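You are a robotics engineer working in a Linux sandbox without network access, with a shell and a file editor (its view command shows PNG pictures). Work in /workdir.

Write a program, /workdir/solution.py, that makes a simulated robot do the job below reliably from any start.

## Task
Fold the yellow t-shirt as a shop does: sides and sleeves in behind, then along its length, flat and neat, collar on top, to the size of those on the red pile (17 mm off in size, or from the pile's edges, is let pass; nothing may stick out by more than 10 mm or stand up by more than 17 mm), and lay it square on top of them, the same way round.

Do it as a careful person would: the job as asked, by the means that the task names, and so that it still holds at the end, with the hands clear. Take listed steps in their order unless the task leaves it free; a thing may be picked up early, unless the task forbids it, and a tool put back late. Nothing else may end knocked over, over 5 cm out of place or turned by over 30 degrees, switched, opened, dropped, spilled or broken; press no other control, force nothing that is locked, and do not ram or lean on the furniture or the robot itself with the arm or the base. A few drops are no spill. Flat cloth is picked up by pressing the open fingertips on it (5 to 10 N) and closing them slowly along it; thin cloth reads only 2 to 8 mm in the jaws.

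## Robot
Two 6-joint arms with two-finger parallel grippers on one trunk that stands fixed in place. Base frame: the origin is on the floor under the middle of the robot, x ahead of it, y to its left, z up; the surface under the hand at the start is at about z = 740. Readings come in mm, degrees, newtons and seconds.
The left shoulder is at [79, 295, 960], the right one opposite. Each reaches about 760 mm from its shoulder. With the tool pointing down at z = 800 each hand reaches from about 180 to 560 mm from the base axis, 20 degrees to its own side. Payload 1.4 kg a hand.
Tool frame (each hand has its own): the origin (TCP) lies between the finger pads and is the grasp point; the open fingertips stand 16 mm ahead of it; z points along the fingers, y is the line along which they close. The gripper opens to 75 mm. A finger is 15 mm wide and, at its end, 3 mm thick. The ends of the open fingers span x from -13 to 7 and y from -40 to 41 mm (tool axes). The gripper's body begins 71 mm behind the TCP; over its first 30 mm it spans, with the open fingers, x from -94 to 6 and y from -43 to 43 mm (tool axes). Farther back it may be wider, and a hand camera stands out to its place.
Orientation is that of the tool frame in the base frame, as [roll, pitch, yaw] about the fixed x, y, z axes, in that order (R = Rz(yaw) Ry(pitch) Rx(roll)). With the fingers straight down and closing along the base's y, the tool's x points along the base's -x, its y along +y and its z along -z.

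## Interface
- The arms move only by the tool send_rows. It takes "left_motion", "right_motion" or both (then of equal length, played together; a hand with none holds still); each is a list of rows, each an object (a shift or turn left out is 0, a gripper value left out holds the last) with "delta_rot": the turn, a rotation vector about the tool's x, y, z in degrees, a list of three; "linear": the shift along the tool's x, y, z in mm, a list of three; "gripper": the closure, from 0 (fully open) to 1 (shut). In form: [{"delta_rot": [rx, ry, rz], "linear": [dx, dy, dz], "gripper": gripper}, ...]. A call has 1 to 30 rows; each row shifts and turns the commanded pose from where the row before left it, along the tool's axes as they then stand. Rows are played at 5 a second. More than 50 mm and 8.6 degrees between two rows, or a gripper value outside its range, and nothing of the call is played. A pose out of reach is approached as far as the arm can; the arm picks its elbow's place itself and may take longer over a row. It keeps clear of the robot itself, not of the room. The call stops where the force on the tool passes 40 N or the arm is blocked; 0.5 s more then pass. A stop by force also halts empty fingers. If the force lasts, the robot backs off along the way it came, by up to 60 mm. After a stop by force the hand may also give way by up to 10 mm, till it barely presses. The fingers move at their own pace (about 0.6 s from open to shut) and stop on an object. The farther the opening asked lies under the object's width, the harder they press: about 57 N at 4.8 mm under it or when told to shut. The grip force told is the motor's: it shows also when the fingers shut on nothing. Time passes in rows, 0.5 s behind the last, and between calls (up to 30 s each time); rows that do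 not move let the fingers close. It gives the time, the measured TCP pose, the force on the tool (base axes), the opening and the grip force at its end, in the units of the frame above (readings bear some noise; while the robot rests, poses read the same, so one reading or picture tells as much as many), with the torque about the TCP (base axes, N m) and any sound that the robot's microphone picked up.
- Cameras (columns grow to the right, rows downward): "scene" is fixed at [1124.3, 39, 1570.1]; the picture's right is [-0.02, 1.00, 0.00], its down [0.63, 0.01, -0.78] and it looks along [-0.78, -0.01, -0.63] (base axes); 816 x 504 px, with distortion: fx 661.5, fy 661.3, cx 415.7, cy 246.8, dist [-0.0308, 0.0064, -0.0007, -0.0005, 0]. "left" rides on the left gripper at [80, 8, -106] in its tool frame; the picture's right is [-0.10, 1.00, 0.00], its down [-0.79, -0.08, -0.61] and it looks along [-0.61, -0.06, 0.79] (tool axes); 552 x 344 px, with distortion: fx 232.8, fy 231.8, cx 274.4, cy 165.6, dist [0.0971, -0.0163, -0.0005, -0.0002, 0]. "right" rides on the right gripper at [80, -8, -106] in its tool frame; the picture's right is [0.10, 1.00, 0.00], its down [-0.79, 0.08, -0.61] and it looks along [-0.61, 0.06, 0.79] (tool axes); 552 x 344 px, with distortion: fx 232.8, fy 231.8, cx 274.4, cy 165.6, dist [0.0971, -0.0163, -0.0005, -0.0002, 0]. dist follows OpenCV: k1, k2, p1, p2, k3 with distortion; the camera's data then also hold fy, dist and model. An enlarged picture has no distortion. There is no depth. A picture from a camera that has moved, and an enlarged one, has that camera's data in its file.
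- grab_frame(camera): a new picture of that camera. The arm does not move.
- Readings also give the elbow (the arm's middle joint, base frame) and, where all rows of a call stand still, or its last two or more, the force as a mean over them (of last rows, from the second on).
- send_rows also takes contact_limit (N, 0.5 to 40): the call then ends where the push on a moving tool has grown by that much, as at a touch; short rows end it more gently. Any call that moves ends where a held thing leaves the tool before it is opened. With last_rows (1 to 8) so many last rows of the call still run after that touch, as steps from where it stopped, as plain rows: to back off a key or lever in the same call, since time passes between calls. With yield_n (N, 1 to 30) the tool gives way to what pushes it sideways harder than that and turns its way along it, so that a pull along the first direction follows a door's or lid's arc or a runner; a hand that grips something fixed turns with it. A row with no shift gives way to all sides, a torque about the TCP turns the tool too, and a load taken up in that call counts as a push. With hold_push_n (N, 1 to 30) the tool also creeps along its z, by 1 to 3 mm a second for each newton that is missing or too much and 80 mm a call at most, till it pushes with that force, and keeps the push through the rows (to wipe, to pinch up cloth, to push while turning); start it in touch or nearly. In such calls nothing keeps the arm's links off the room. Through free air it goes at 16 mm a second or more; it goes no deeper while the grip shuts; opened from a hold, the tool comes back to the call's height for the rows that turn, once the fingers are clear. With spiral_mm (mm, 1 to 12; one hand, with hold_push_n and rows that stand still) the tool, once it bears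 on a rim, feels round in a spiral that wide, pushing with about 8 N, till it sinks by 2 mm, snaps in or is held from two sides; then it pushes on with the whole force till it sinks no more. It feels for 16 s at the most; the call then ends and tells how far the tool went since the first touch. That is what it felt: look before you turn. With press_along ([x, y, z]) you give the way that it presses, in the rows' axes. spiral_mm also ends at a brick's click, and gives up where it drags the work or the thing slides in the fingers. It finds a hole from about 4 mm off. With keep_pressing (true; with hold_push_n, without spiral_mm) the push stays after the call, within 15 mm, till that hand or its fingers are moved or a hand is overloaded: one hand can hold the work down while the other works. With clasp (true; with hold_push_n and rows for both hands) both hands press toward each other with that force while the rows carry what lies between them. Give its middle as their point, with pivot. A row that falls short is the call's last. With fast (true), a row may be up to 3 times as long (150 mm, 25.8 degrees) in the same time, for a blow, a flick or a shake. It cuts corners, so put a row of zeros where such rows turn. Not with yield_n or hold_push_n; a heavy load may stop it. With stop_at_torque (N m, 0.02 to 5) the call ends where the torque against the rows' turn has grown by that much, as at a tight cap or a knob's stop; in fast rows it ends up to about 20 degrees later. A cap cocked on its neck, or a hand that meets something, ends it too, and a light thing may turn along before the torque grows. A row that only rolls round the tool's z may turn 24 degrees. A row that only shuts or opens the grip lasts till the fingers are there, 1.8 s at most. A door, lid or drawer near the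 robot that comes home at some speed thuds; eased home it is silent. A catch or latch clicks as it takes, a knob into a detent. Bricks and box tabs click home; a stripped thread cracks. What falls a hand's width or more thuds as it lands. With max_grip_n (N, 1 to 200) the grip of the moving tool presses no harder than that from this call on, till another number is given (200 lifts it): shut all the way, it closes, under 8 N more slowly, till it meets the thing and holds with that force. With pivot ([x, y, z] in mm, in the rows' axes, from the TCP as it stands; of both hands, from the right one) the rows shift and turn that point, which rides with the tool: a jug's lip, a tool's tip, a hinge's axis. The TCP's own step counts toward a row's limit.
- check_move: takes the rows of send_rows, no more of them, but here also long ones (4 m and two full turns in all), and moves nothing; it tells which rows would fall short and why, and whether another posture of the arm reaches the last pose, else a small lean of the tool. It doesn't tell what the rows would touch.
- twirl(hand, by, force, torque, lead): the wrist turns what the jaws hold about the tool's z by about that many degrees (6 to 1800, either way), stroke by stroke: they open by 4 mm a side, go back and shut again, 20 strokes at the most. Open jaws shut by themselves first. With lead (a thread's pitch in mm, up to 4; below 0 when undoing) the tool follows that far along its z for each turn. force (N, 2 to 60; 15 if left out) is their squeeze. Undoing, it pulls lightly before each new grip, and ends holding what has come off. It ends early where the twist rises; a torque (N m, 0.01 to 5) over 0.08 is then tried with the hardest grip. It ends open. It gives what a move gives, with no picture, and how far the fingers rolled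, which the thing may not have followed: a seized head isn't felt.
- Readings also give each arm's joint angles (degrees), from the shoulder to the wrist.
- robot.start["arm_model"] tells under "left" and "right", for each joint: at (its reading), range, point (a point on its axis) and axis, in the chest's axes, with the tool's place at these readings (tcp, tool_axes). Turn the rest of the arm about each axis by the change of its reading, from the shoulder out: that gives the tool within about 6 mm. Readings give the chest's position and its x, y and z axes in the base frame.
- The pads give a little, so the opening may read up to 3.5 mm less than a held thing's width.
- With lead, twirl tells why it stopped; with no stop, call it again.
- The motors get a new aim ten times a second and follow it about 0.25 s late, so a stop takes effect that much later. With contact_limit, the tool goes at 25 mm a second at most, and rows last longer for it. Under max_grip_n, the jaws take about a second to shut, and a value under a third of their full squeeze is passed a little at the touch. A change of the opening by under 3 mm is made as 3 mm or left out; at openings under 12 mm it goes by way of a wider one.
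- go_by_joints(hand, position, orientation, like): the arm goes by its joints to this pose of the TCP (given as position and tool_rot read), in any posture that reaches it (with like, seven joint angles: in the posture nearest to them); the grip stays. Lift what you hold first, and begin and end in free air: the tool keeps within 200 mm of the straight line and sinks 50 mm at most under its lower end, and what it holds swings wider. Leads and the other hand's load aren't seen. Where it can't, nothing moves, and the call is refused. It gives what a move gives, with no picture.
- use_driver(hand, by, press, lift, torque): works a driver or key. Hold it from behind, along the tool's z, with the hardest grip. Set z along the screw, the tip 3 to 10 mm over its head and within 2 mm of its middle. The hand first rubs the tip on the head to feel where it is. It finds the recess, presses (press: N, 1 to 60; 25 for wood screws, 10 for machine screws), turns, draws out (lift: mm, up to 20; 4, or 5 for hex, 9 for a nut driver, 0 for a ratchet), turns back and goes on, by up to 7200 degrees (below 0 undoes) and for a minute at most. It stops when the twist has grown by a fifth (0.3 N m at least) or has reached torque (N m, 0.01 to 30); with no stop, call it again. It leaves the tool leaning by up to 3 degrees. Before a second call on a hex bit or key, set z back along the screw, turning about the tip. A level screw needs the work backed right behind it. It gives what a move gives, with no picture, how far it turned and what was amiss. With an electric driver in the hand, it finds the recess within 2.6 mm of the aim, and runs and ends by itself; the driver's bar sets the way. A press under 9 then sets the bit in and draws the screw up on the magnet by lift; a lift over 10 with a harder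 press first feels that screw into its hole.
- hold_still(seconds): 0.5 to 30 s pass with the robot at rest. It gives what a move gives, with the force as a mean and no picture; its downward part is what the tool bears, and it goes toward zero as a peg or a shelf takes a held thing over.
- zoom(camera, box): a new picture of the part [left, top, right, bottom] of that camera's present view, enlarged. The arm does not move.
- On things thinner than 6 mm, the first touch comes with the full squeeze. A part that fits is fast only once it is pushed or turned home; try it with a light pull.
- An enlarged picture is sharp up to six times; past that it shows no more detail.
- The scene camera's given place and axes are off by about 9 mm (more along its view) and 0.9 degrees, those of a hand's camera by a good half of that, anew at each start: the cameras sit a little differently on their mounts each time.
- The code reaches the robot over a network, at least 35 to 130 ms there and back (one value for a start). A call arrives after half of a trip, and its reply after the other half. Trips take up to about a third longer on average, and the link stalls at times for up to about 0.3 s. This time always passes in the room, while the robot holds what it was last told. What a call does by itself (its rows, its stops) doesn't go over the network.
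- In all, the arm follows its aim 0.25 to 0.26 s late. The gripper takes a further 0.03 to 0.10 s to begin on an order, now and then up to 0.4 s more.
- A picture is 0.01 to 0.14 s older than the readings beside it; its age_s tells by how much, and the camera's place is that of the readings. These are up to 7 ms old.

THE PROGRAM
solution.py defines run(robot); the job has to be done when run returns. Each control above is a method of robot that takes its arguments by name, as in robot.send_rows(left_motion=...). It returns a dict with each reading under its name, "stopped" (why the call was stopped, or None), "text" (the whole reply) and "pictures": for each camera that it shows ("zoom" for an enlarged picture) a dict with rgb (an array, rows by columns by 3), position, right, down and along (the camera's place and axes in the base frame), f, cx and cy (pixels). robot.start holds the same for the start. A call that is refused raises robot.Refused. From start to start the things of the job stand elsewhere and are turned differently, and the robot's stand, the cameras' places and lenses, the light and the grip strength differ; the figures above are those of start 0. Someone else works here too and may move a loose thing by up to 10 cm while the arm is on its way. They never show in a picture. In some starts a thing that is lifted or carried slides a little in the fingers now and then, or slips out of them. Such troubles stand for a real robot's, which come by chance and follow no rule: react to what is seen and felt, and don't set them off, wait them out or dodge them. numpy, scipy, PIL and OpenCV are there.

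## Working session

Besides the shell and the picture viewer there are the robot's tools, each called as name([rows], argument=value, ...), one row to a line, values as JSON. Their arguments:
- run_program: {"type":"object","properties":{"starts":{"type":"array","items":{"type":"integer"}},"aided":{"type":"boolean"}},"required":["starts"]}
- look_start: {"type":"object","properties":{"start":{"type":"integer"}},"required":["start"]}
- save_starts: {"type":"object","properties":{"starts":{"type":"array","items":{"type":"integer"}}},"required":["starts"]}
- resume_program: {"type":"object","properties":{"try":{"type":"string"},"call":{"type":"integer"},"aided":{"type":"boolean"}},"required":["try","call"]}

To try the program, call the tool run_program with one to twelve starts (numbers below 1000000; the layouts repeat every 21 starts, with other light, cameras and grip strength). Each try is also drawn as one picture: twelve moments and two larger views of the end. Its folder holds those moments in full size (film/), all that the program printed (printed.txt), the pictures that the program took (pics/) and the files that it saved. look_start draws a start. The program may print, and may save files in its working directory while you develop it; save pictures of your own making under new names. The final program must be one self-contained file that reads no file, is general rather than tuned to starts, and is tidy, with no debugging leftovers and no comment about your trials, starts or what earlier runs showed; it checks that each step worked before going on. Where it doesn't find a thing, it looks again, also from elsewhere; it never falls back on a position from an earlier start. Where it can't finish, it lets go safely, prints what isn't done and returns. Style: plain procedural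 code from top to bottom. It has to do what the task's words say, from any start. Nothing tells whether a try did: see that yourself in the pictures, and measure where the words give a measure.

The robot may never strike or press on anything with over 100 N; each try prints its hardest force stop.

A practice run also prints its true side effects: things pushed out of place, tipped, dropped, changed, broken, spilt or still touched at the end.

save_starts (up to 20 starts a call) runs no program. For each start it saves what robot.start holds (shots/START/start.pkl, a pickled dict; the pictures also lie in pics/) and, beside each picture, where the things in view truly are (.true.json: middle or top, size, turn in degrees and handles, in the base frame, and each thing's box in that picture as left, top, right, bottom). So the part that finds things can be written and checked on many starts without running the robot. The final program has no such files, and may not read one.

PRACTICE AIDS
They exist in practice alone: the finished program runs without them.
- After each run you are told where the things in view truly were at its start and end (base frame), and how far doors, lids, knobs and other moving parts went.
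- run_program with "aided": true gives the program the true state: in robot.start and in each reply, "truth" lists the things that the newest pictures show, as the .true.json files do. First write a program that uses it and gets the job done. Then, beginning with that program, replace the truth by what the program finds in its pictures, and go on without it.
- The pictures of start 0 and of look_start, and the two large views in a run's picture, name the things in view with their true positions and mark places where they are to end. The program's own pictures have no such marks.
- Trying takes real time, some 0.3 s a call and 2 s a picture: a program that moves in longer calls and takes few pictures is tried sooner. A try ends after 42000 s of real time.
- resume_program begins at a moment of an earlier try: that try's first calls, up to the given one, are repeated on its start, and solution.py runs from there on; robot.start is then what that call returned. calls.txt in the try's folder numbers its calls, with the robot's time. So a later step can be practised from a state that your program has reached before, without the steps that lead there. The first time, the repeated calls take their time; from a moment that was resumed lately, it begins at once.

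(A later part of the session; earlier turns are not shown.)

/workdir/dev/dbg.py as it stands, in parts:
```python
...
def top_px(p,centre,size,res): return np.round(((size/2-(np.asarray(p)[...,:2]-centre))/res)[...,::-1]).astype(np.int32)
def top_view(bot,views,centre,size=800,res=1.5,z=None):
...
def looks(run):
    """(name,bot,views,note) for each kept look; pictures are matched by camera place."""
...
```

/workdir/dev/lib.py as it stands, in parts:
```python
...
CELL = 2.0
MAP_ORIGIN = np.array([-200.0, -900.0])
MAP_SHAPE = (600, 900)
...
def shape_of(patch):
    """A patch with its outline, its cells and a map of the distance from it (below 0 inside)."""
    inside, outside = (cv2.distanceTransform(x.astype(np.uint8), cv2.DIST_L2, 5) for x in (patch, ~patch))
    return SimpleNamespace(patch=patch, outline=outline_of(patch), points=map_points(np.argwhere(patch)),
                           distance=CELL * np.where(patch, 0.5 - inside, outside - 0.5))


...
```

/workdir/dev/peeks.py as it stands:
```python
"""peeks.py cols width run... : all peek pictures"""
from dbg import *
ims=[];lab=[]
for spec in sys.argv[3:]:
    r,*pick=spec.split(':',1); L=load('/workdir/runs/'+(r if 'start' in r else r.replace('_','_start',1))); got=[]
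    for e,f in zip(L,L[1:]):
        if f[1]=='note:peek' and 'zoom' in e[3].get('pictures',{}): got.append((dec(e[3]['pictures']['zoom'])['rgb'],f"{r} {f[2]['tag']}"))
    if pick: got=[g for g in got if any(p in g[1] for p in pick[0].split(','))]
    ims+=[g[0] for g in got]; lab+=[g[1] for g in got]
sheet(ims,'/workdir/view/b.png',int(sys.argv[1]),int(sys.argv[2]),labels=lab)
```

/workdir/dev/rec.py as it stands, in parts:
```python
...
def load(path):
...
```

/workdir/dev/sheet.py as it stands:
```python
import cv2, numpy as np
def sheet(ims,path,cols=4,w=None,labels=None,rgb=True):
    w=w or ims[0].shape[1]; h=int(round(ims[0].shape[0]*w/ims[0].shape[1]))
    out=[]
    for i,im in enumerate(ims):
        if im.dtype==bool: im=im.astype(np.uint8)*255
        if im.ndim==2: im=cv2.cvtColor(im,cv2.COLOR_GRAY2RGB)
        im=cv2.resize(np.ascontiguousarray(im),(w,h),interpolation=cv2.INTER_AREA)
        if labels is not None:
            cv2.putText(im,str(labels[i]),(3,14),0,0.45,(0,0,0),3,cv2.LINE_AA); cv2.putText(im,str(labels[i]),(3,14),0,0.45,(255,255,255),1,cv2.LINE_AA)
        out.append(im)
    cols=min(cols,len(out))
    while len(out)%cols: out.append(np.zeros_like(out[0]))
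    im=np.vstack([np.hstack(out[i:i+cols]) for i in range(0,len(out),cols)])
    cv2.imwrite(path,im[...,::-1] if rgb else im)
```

View /workdir/view/a.png

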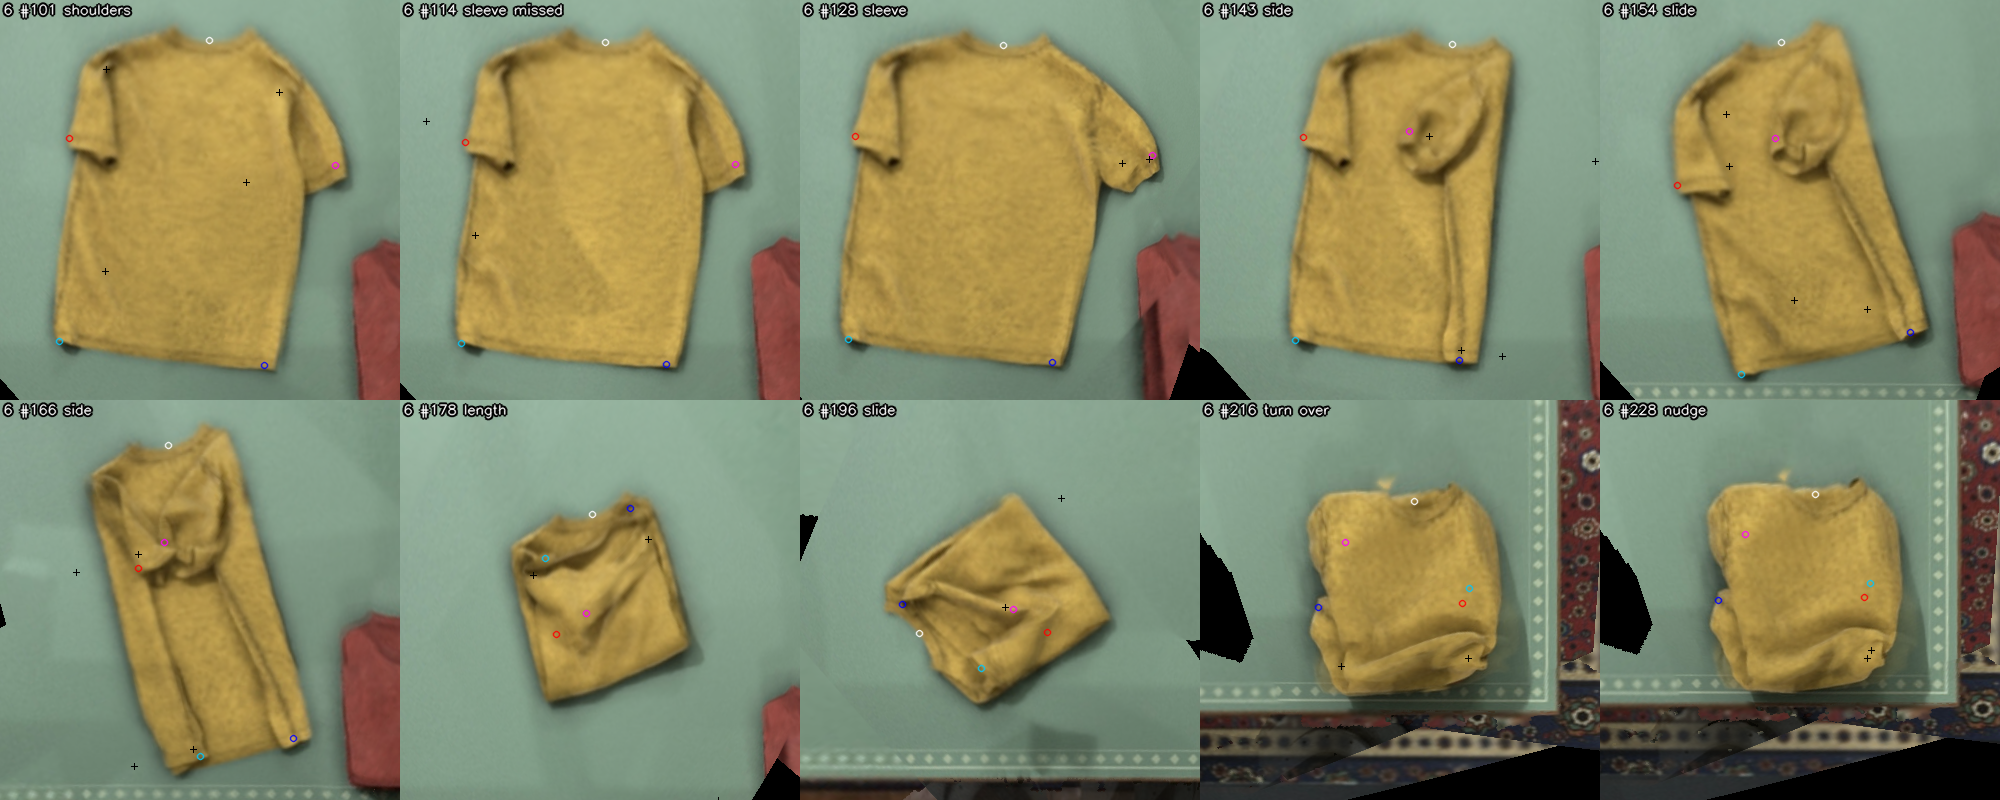

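View /workdir/view/b.png

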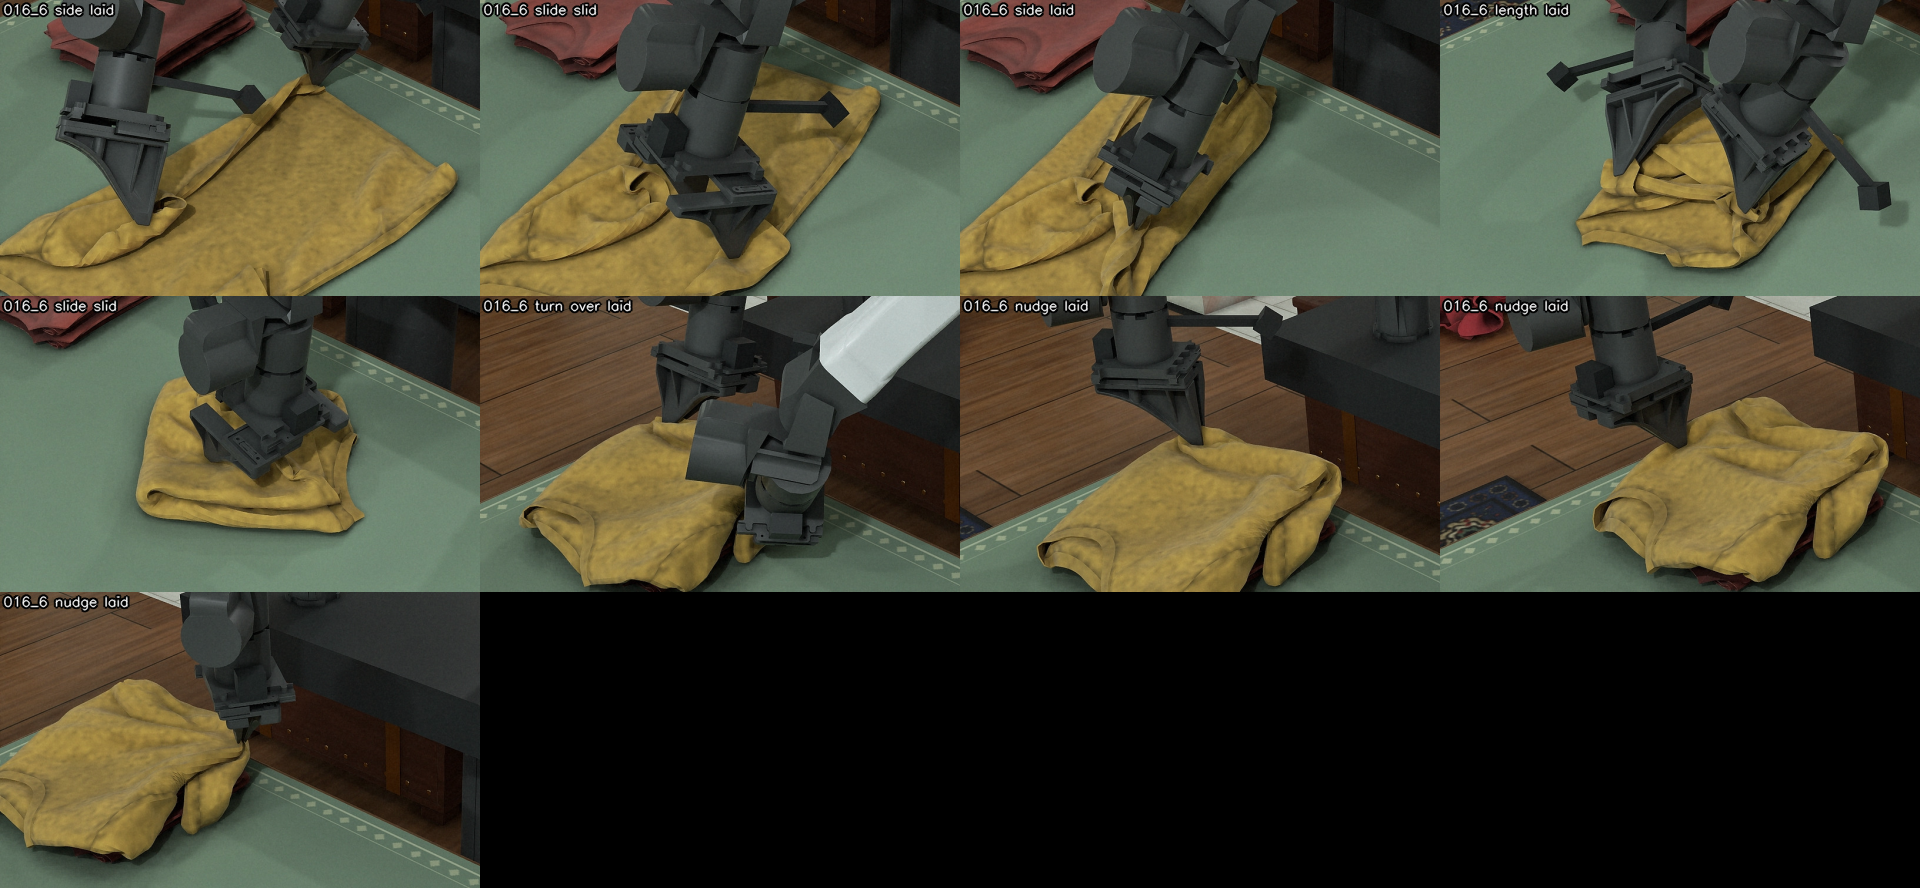

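```bash
cd /workdir/dev; ls ../runs | tr '\n' ' '; echo; for r in ../runs/01[1-5]_*; do echo -n "$(basename $r): "; grep -h '^LOOK' $r/printed.txt | awk '{printf "%s ", $2}'; echo; done; sed -n 1,80p x5.py | cut -c1-220
```

```text
004_start0 005_start0 005_start2 005_start30 005_start33 006_start0 006_start1 006_start11 006_start13 006_start14 006_start16 006_start17 006_start19 006_start20 006_start3 006_start4 006_start5 007_start1 007_start10 007_start12 007_start15 007_start18 007_start2 007_start4 007_start5 007_start6 007_start7 007_start8 007_start9 008_start1 009_start1 010_start1 010_start10 010_start12 010_start15 010_start18 010_start2 010_start4 010_start5 010_start6 010_start7 010_start8 010_start9 011_start12 012_start12 013_start12 014_start12 015_start12 016_start0 016_start10 016_start12 016_start16 016_start2 016_start20 016_start4 016_start5 016_start6 016_start7 016_start8 016_start9 
011_start12: before side 
012_start12: before side slid length on turned 
013_start12: before side slid length full back half 
014_start12: before side slid 
015_start12: before side slid length lift 
import os; os.environ["OPENBLAS_NUM_THREADS"]="1"
import sys; sys.path.insert(0,'/workdir/dev')
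from ex import *
@guarded
def run(robot):
    bot,k=resumed(robot,'010_start12',190); pile=bot.pile
    shirt=look(bot,'before',k['outline']); pose=np.array([509.3,-182.3,263.7])
    edge=straight_edge(shirt,pose,1); line=np.r_[to_table(edge,[0,-194]),edge[2]]
    grips=[edge_grip(shirt,to_table(pose,[-135,-230]),14),corner_grip(shirt,to_table(pose,[-430,-155]),14)]
    ends=[to_table(line,from_table(line,g[0])*[1,-1]+[0,-6]) for g in grips]
    fold_over(bot,pull(bot,grips,ends,24,0,1),26,35,16,'side')
    shirt=look(bot,'side',shirt.outline,7,marks=[g[0] for g in grips]+ends)
    strip,size=measure_folded(shirt,np.r_[to_table(pose,[-215,0]),pose[2]]); print('STRIP',strip,size); peek(bot,strip[:2],260,tag='strip')
    goal=np.array([440.,-20,220])
    slide(bot,plan_slide(bot,strip,goal,[[135,0],[-135,0]],bot.table_z+4,90))
    shirt=look(bot,'slid',box_of(goal,size),7,lines=[box_of(goal,size)])
    strip,size=measure_folded(shirt,goal); print('STRIP',strip,size)
    top=np.r_[to_table(strip,[size[0]/2,0]),strip[2]]; F=FOLDED[0]+5
    for attempt in range(3):
        grips=[(corner_grip(shirt,to_table(top,[-20,y]),16+4*attempt,25)[0],top[2]+90) for y in (size[1]/2,-size[1]/2)]
        ends=[to_table(top,from_table(top,g[0])*[-1,1]+[-2*F+30,0]) for g in grips]
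        if fold_over(bot,pull(bot,grips,ends,28,0,1),32+8*attempt,25,22,'length'): break
        shirt=look(bot,'again',shirt.outline,7)
    guess=np.r_[to_table(top,[-333,0]),top[2]+180]
    shirt=look(bot,'length',box_of(guess,FOLDED),12,marks=[g[0] for g in grips]+ends,lines=[box_of(guess,FOLDED)])
    pack,size=measure_folded(shirt,guess); print('PACK',pack,size)
    box=box_of(pile.pose,pile.size); goal=pile.pose
    for lift in (90,160,290):
        if lift==90: drag(bot,plan_drag(bot,shirt,pack,size,goal,lift),'drag')
        else: relay(bot,shirt,pack,size,goal,lift,f'lift{lift}')
        shirt=look(bot,f'lift {lift}',box,54,lines=[box]); peek(bot,np.r_[goal[:2],pile.top+10],190,tag=f'{lift} end')
        print('RED',things(robot,'red')); pack,size=measure_folded(shirt,goal); print('PLACED',from_table(goal,pack[:2]),pack[2]-goal[2],size)
```

```bash
cd /workdir/dev; ./py - <<'E'
from show import *
ims=[];lab=[]
for r in ['012_start12','013_start12','015_start12']:
    for name,bot,views,k in looks(r)[2:]:
        o=k['outline']; c=(o.max(0)+o.min(0))/2; z=740+k.get('height',54 if name in('on','turned','lift 90','full','half') else 12)
        im=top_view(bot,[v for v in views if v.camera!='scene'],c,480 if name=='slid' else 380,1.2 if name=='slid' else .95,z); ims.append(im); 
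        y=[t for t in k['truth'] if 'yellow' in t['name']]; lab.append(f"{r[:3]} {name} top {y[0]['top_z'] if y else ''}")
for r in ['016_start6','016_start10']:
    for name,bot,views,k in looks(r):
        if name in('length','turn over'):
            o=k['outline']; c=(o.max(0)+o.min(0))/2; ims.append(top_view(bot,[v for v in views if v.camera!='scene'],c,380,.95,740+k['height'])); y=[t for t in k['truth'] if 'yellow' in t['name']]; lab.append(f"{r} {name} {y[0]['top_z']}")
sheet(ims,'/workdir/view/a.png',5,labels=lab)
E
./py peeks.py 4 480 015_12 012_12:length,on,turn
```

```text
(no output)
```

View /workdir/view/a.png

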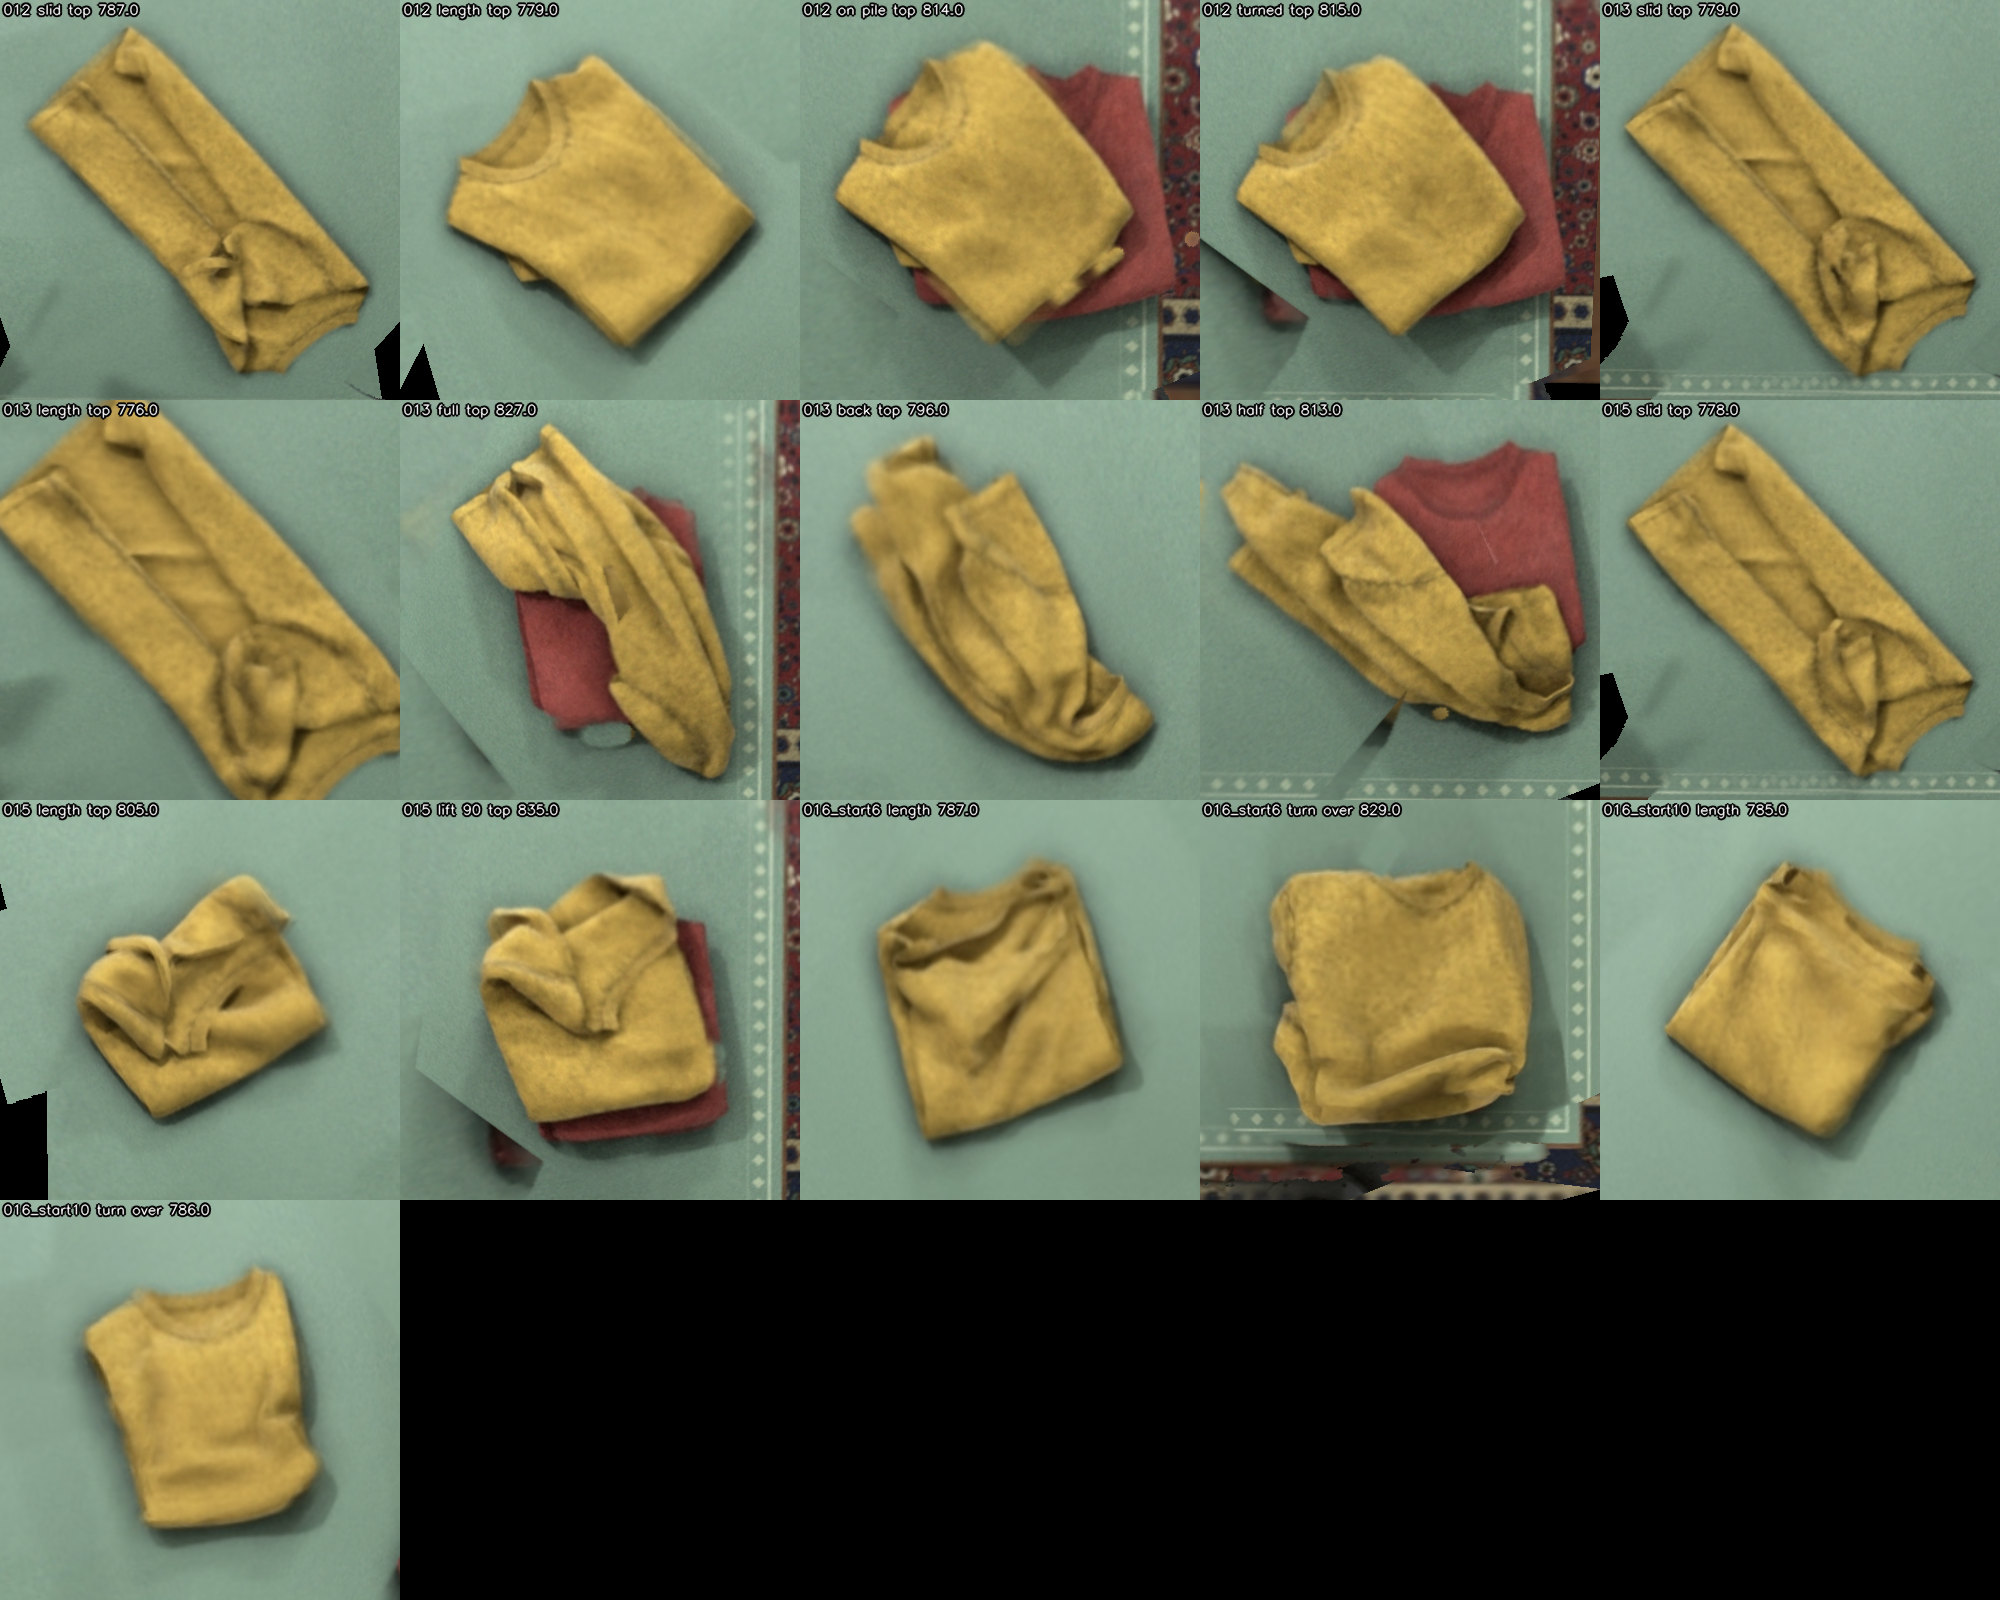

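View /workdir/view/b.png

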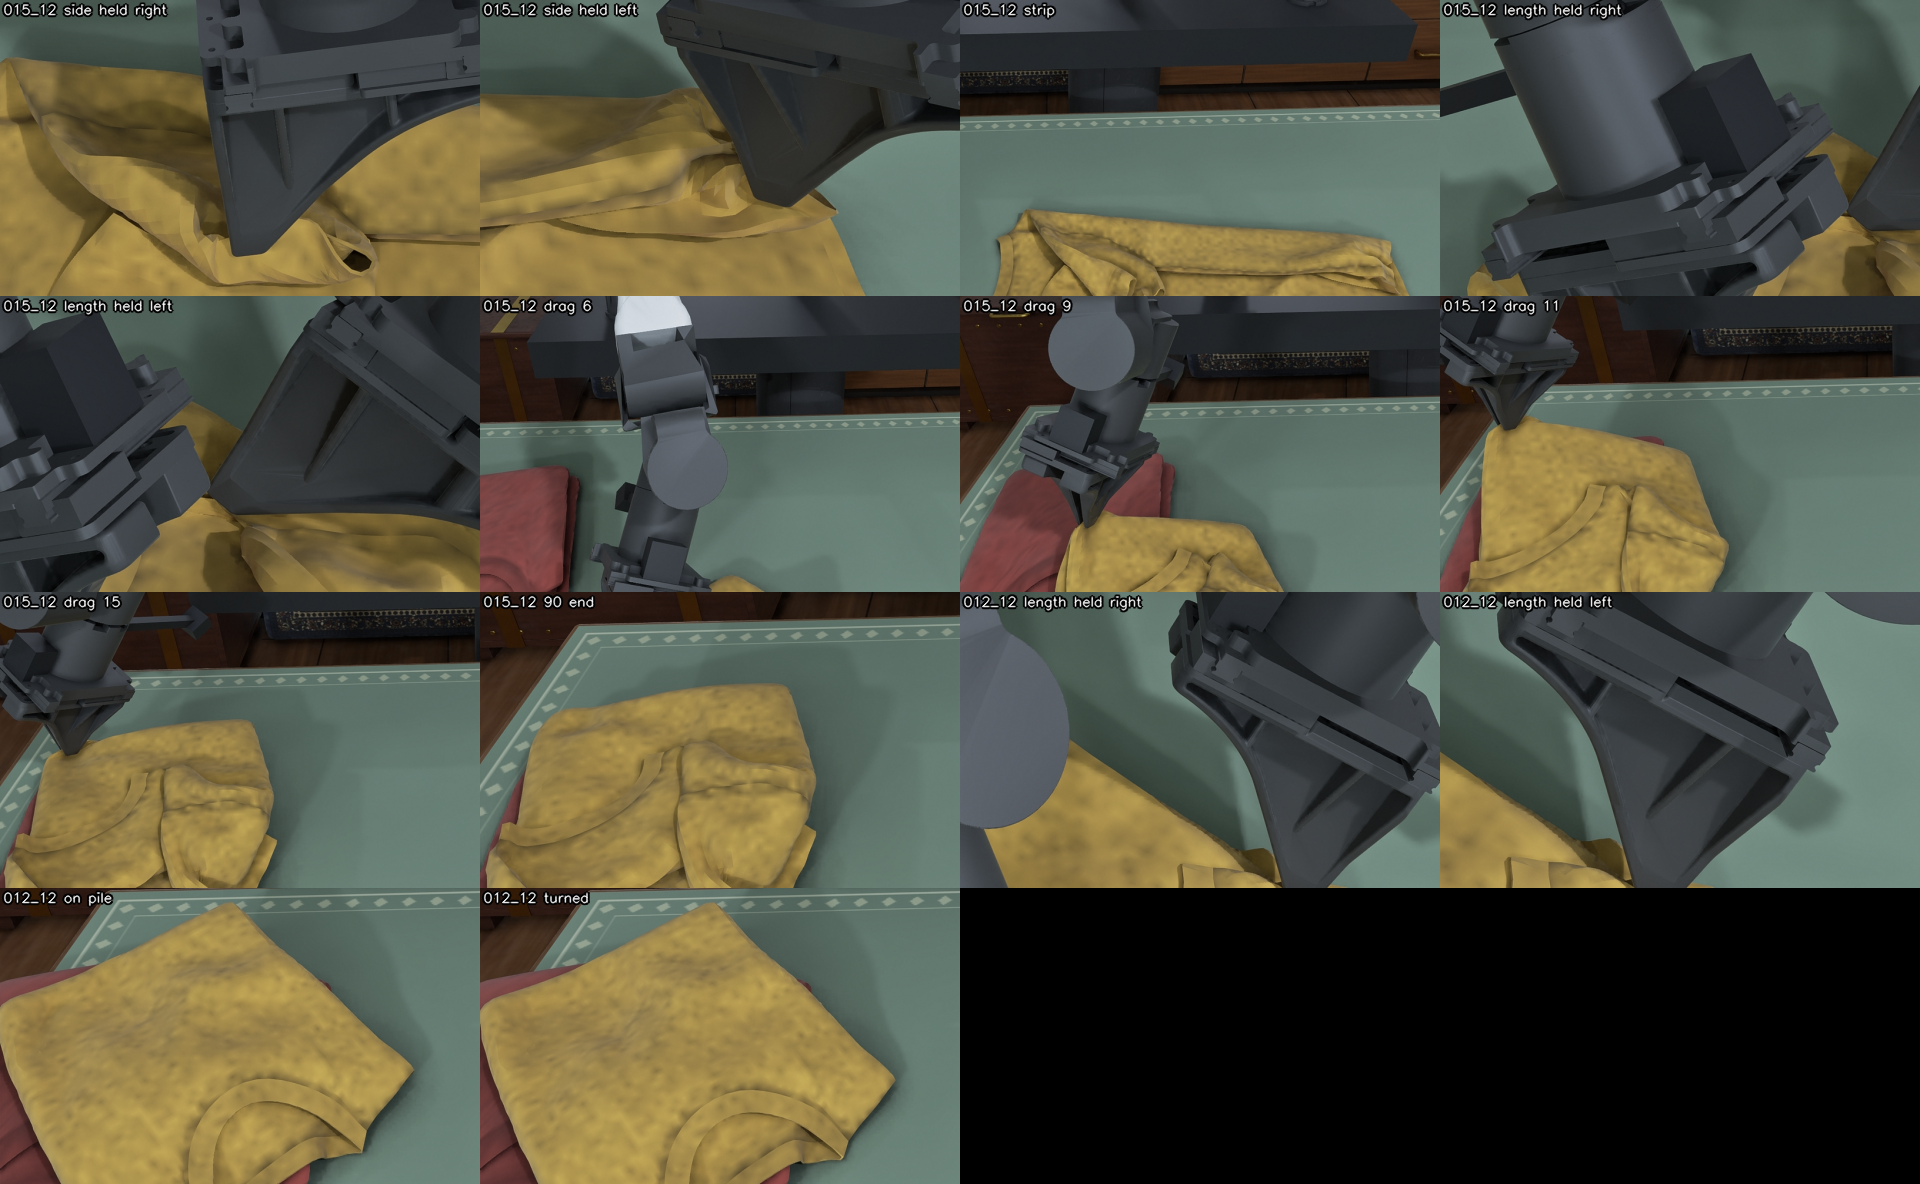

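```bash
cd /workdir/dev; grep -h 'wall start' ../runs/01[1-5]*/printed.txt | tr '\n' ' '; cat > mk16.py <<'E'
from show import *
import glob
S=[]
for r in sorted(glob.glob('/workdir/runs/%s_*'%sys.argv[1]),key=lambda r:int(r.split('start')[1])):
    r=os.path.basename(r); moves=[(e[0],e[2]) for e in load('/workdir/runs/'+r) if e[1]=='note:move']
    for name,bot,views,k in looks(r):
        y=[t for t in k.get('truth') or [] if 'yellow' in t['name']]
        o=k['outline']; c=(o.max(0)+o.min(0))/2
        S.append(dict(run=r,n=k['n'],what=name,outline=o,marks=k['marks'],truth=y[0] if y else None,centre=c,bot=vars(bot),
            im=cv2.imencode('.jpg',top_view(bot,[v for v in views if v.camera!='scene'],c,700,1.4,740+k['height']))[1]))
pickle.dump(S,open('/workdir/dev/set%s.pkl'%sys.argv[1],'wb')); print(len(S))
E
time ./py mk16.py 016
cat > sets.py <<'E'
from dbg import *
def getset(n): return pickle.load(open('/workdir/dev/set%s.pkl'%n,'rb'))
def blob(tips):
    p=np.zeros(MAP_SHAPE,'u1'); cv2.fillPoly(p,[np.round((np.array(tips)-MAP_ORIGIN)/CELL)[:,::-1].astype(np.int32)],1); return shape_of(p>0)
def pic(s,lines=(),dots=(),truth=True):
    im=cv2.imdecode(s['im'],1); px=lambda p:top_px(np.array(p),s['centre'],700,1.4)
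    if truth and s['truth']:
        for p,col in zip(s['truth']['own_corners']+[s['truth']['neck']],[(0,0,255),(0,200,255),(255,0,0),(255,0,255),(255,255,255)]): cv2.circle(im,tuple(px(p).tolist()),5,col,1,cv2.LINE_AA)
    for l in lines: cv2.polylines(im,[px(l)],False,(0,0,0),1,cv2.LINE_AA)
    for p in dots: cv2.circle(im,tuple(px(p).tolist()),5,(0,0,0),-1,cv2.LINE_AA)
    return im
def tag(s): return f"{s['run'].split('start')[1]}#{s['n']} {s['what']}"
E
./py - <<'E'
from sets import *
S=[s for s in getset('016') if s['what'] in('shoulders',)]
sheet([pic(s)[30:-30,30:-30] for s in S],'/workdir/view/a.png',6,330,labels=[tag(s)+f" {s['truth']['top_z']}" for s in S])
S=[s for s in getset('016') if s['what'] in('hem',)]
sheet([pic(s)[30:-30,30:-30] for s in S],'/workdir/view/b.png',6,330,labels=[tag(s)+f" {s['truth']['top_z']}" for s in S])
E
```

```text
wall start 23:09:04 wall start 23:19:27 wall start 23:39:49 wall start 00:17:01 wall start 00:28:21 199
real	0m52.700s
user	0m45.236s
sys	0m3.799s
```

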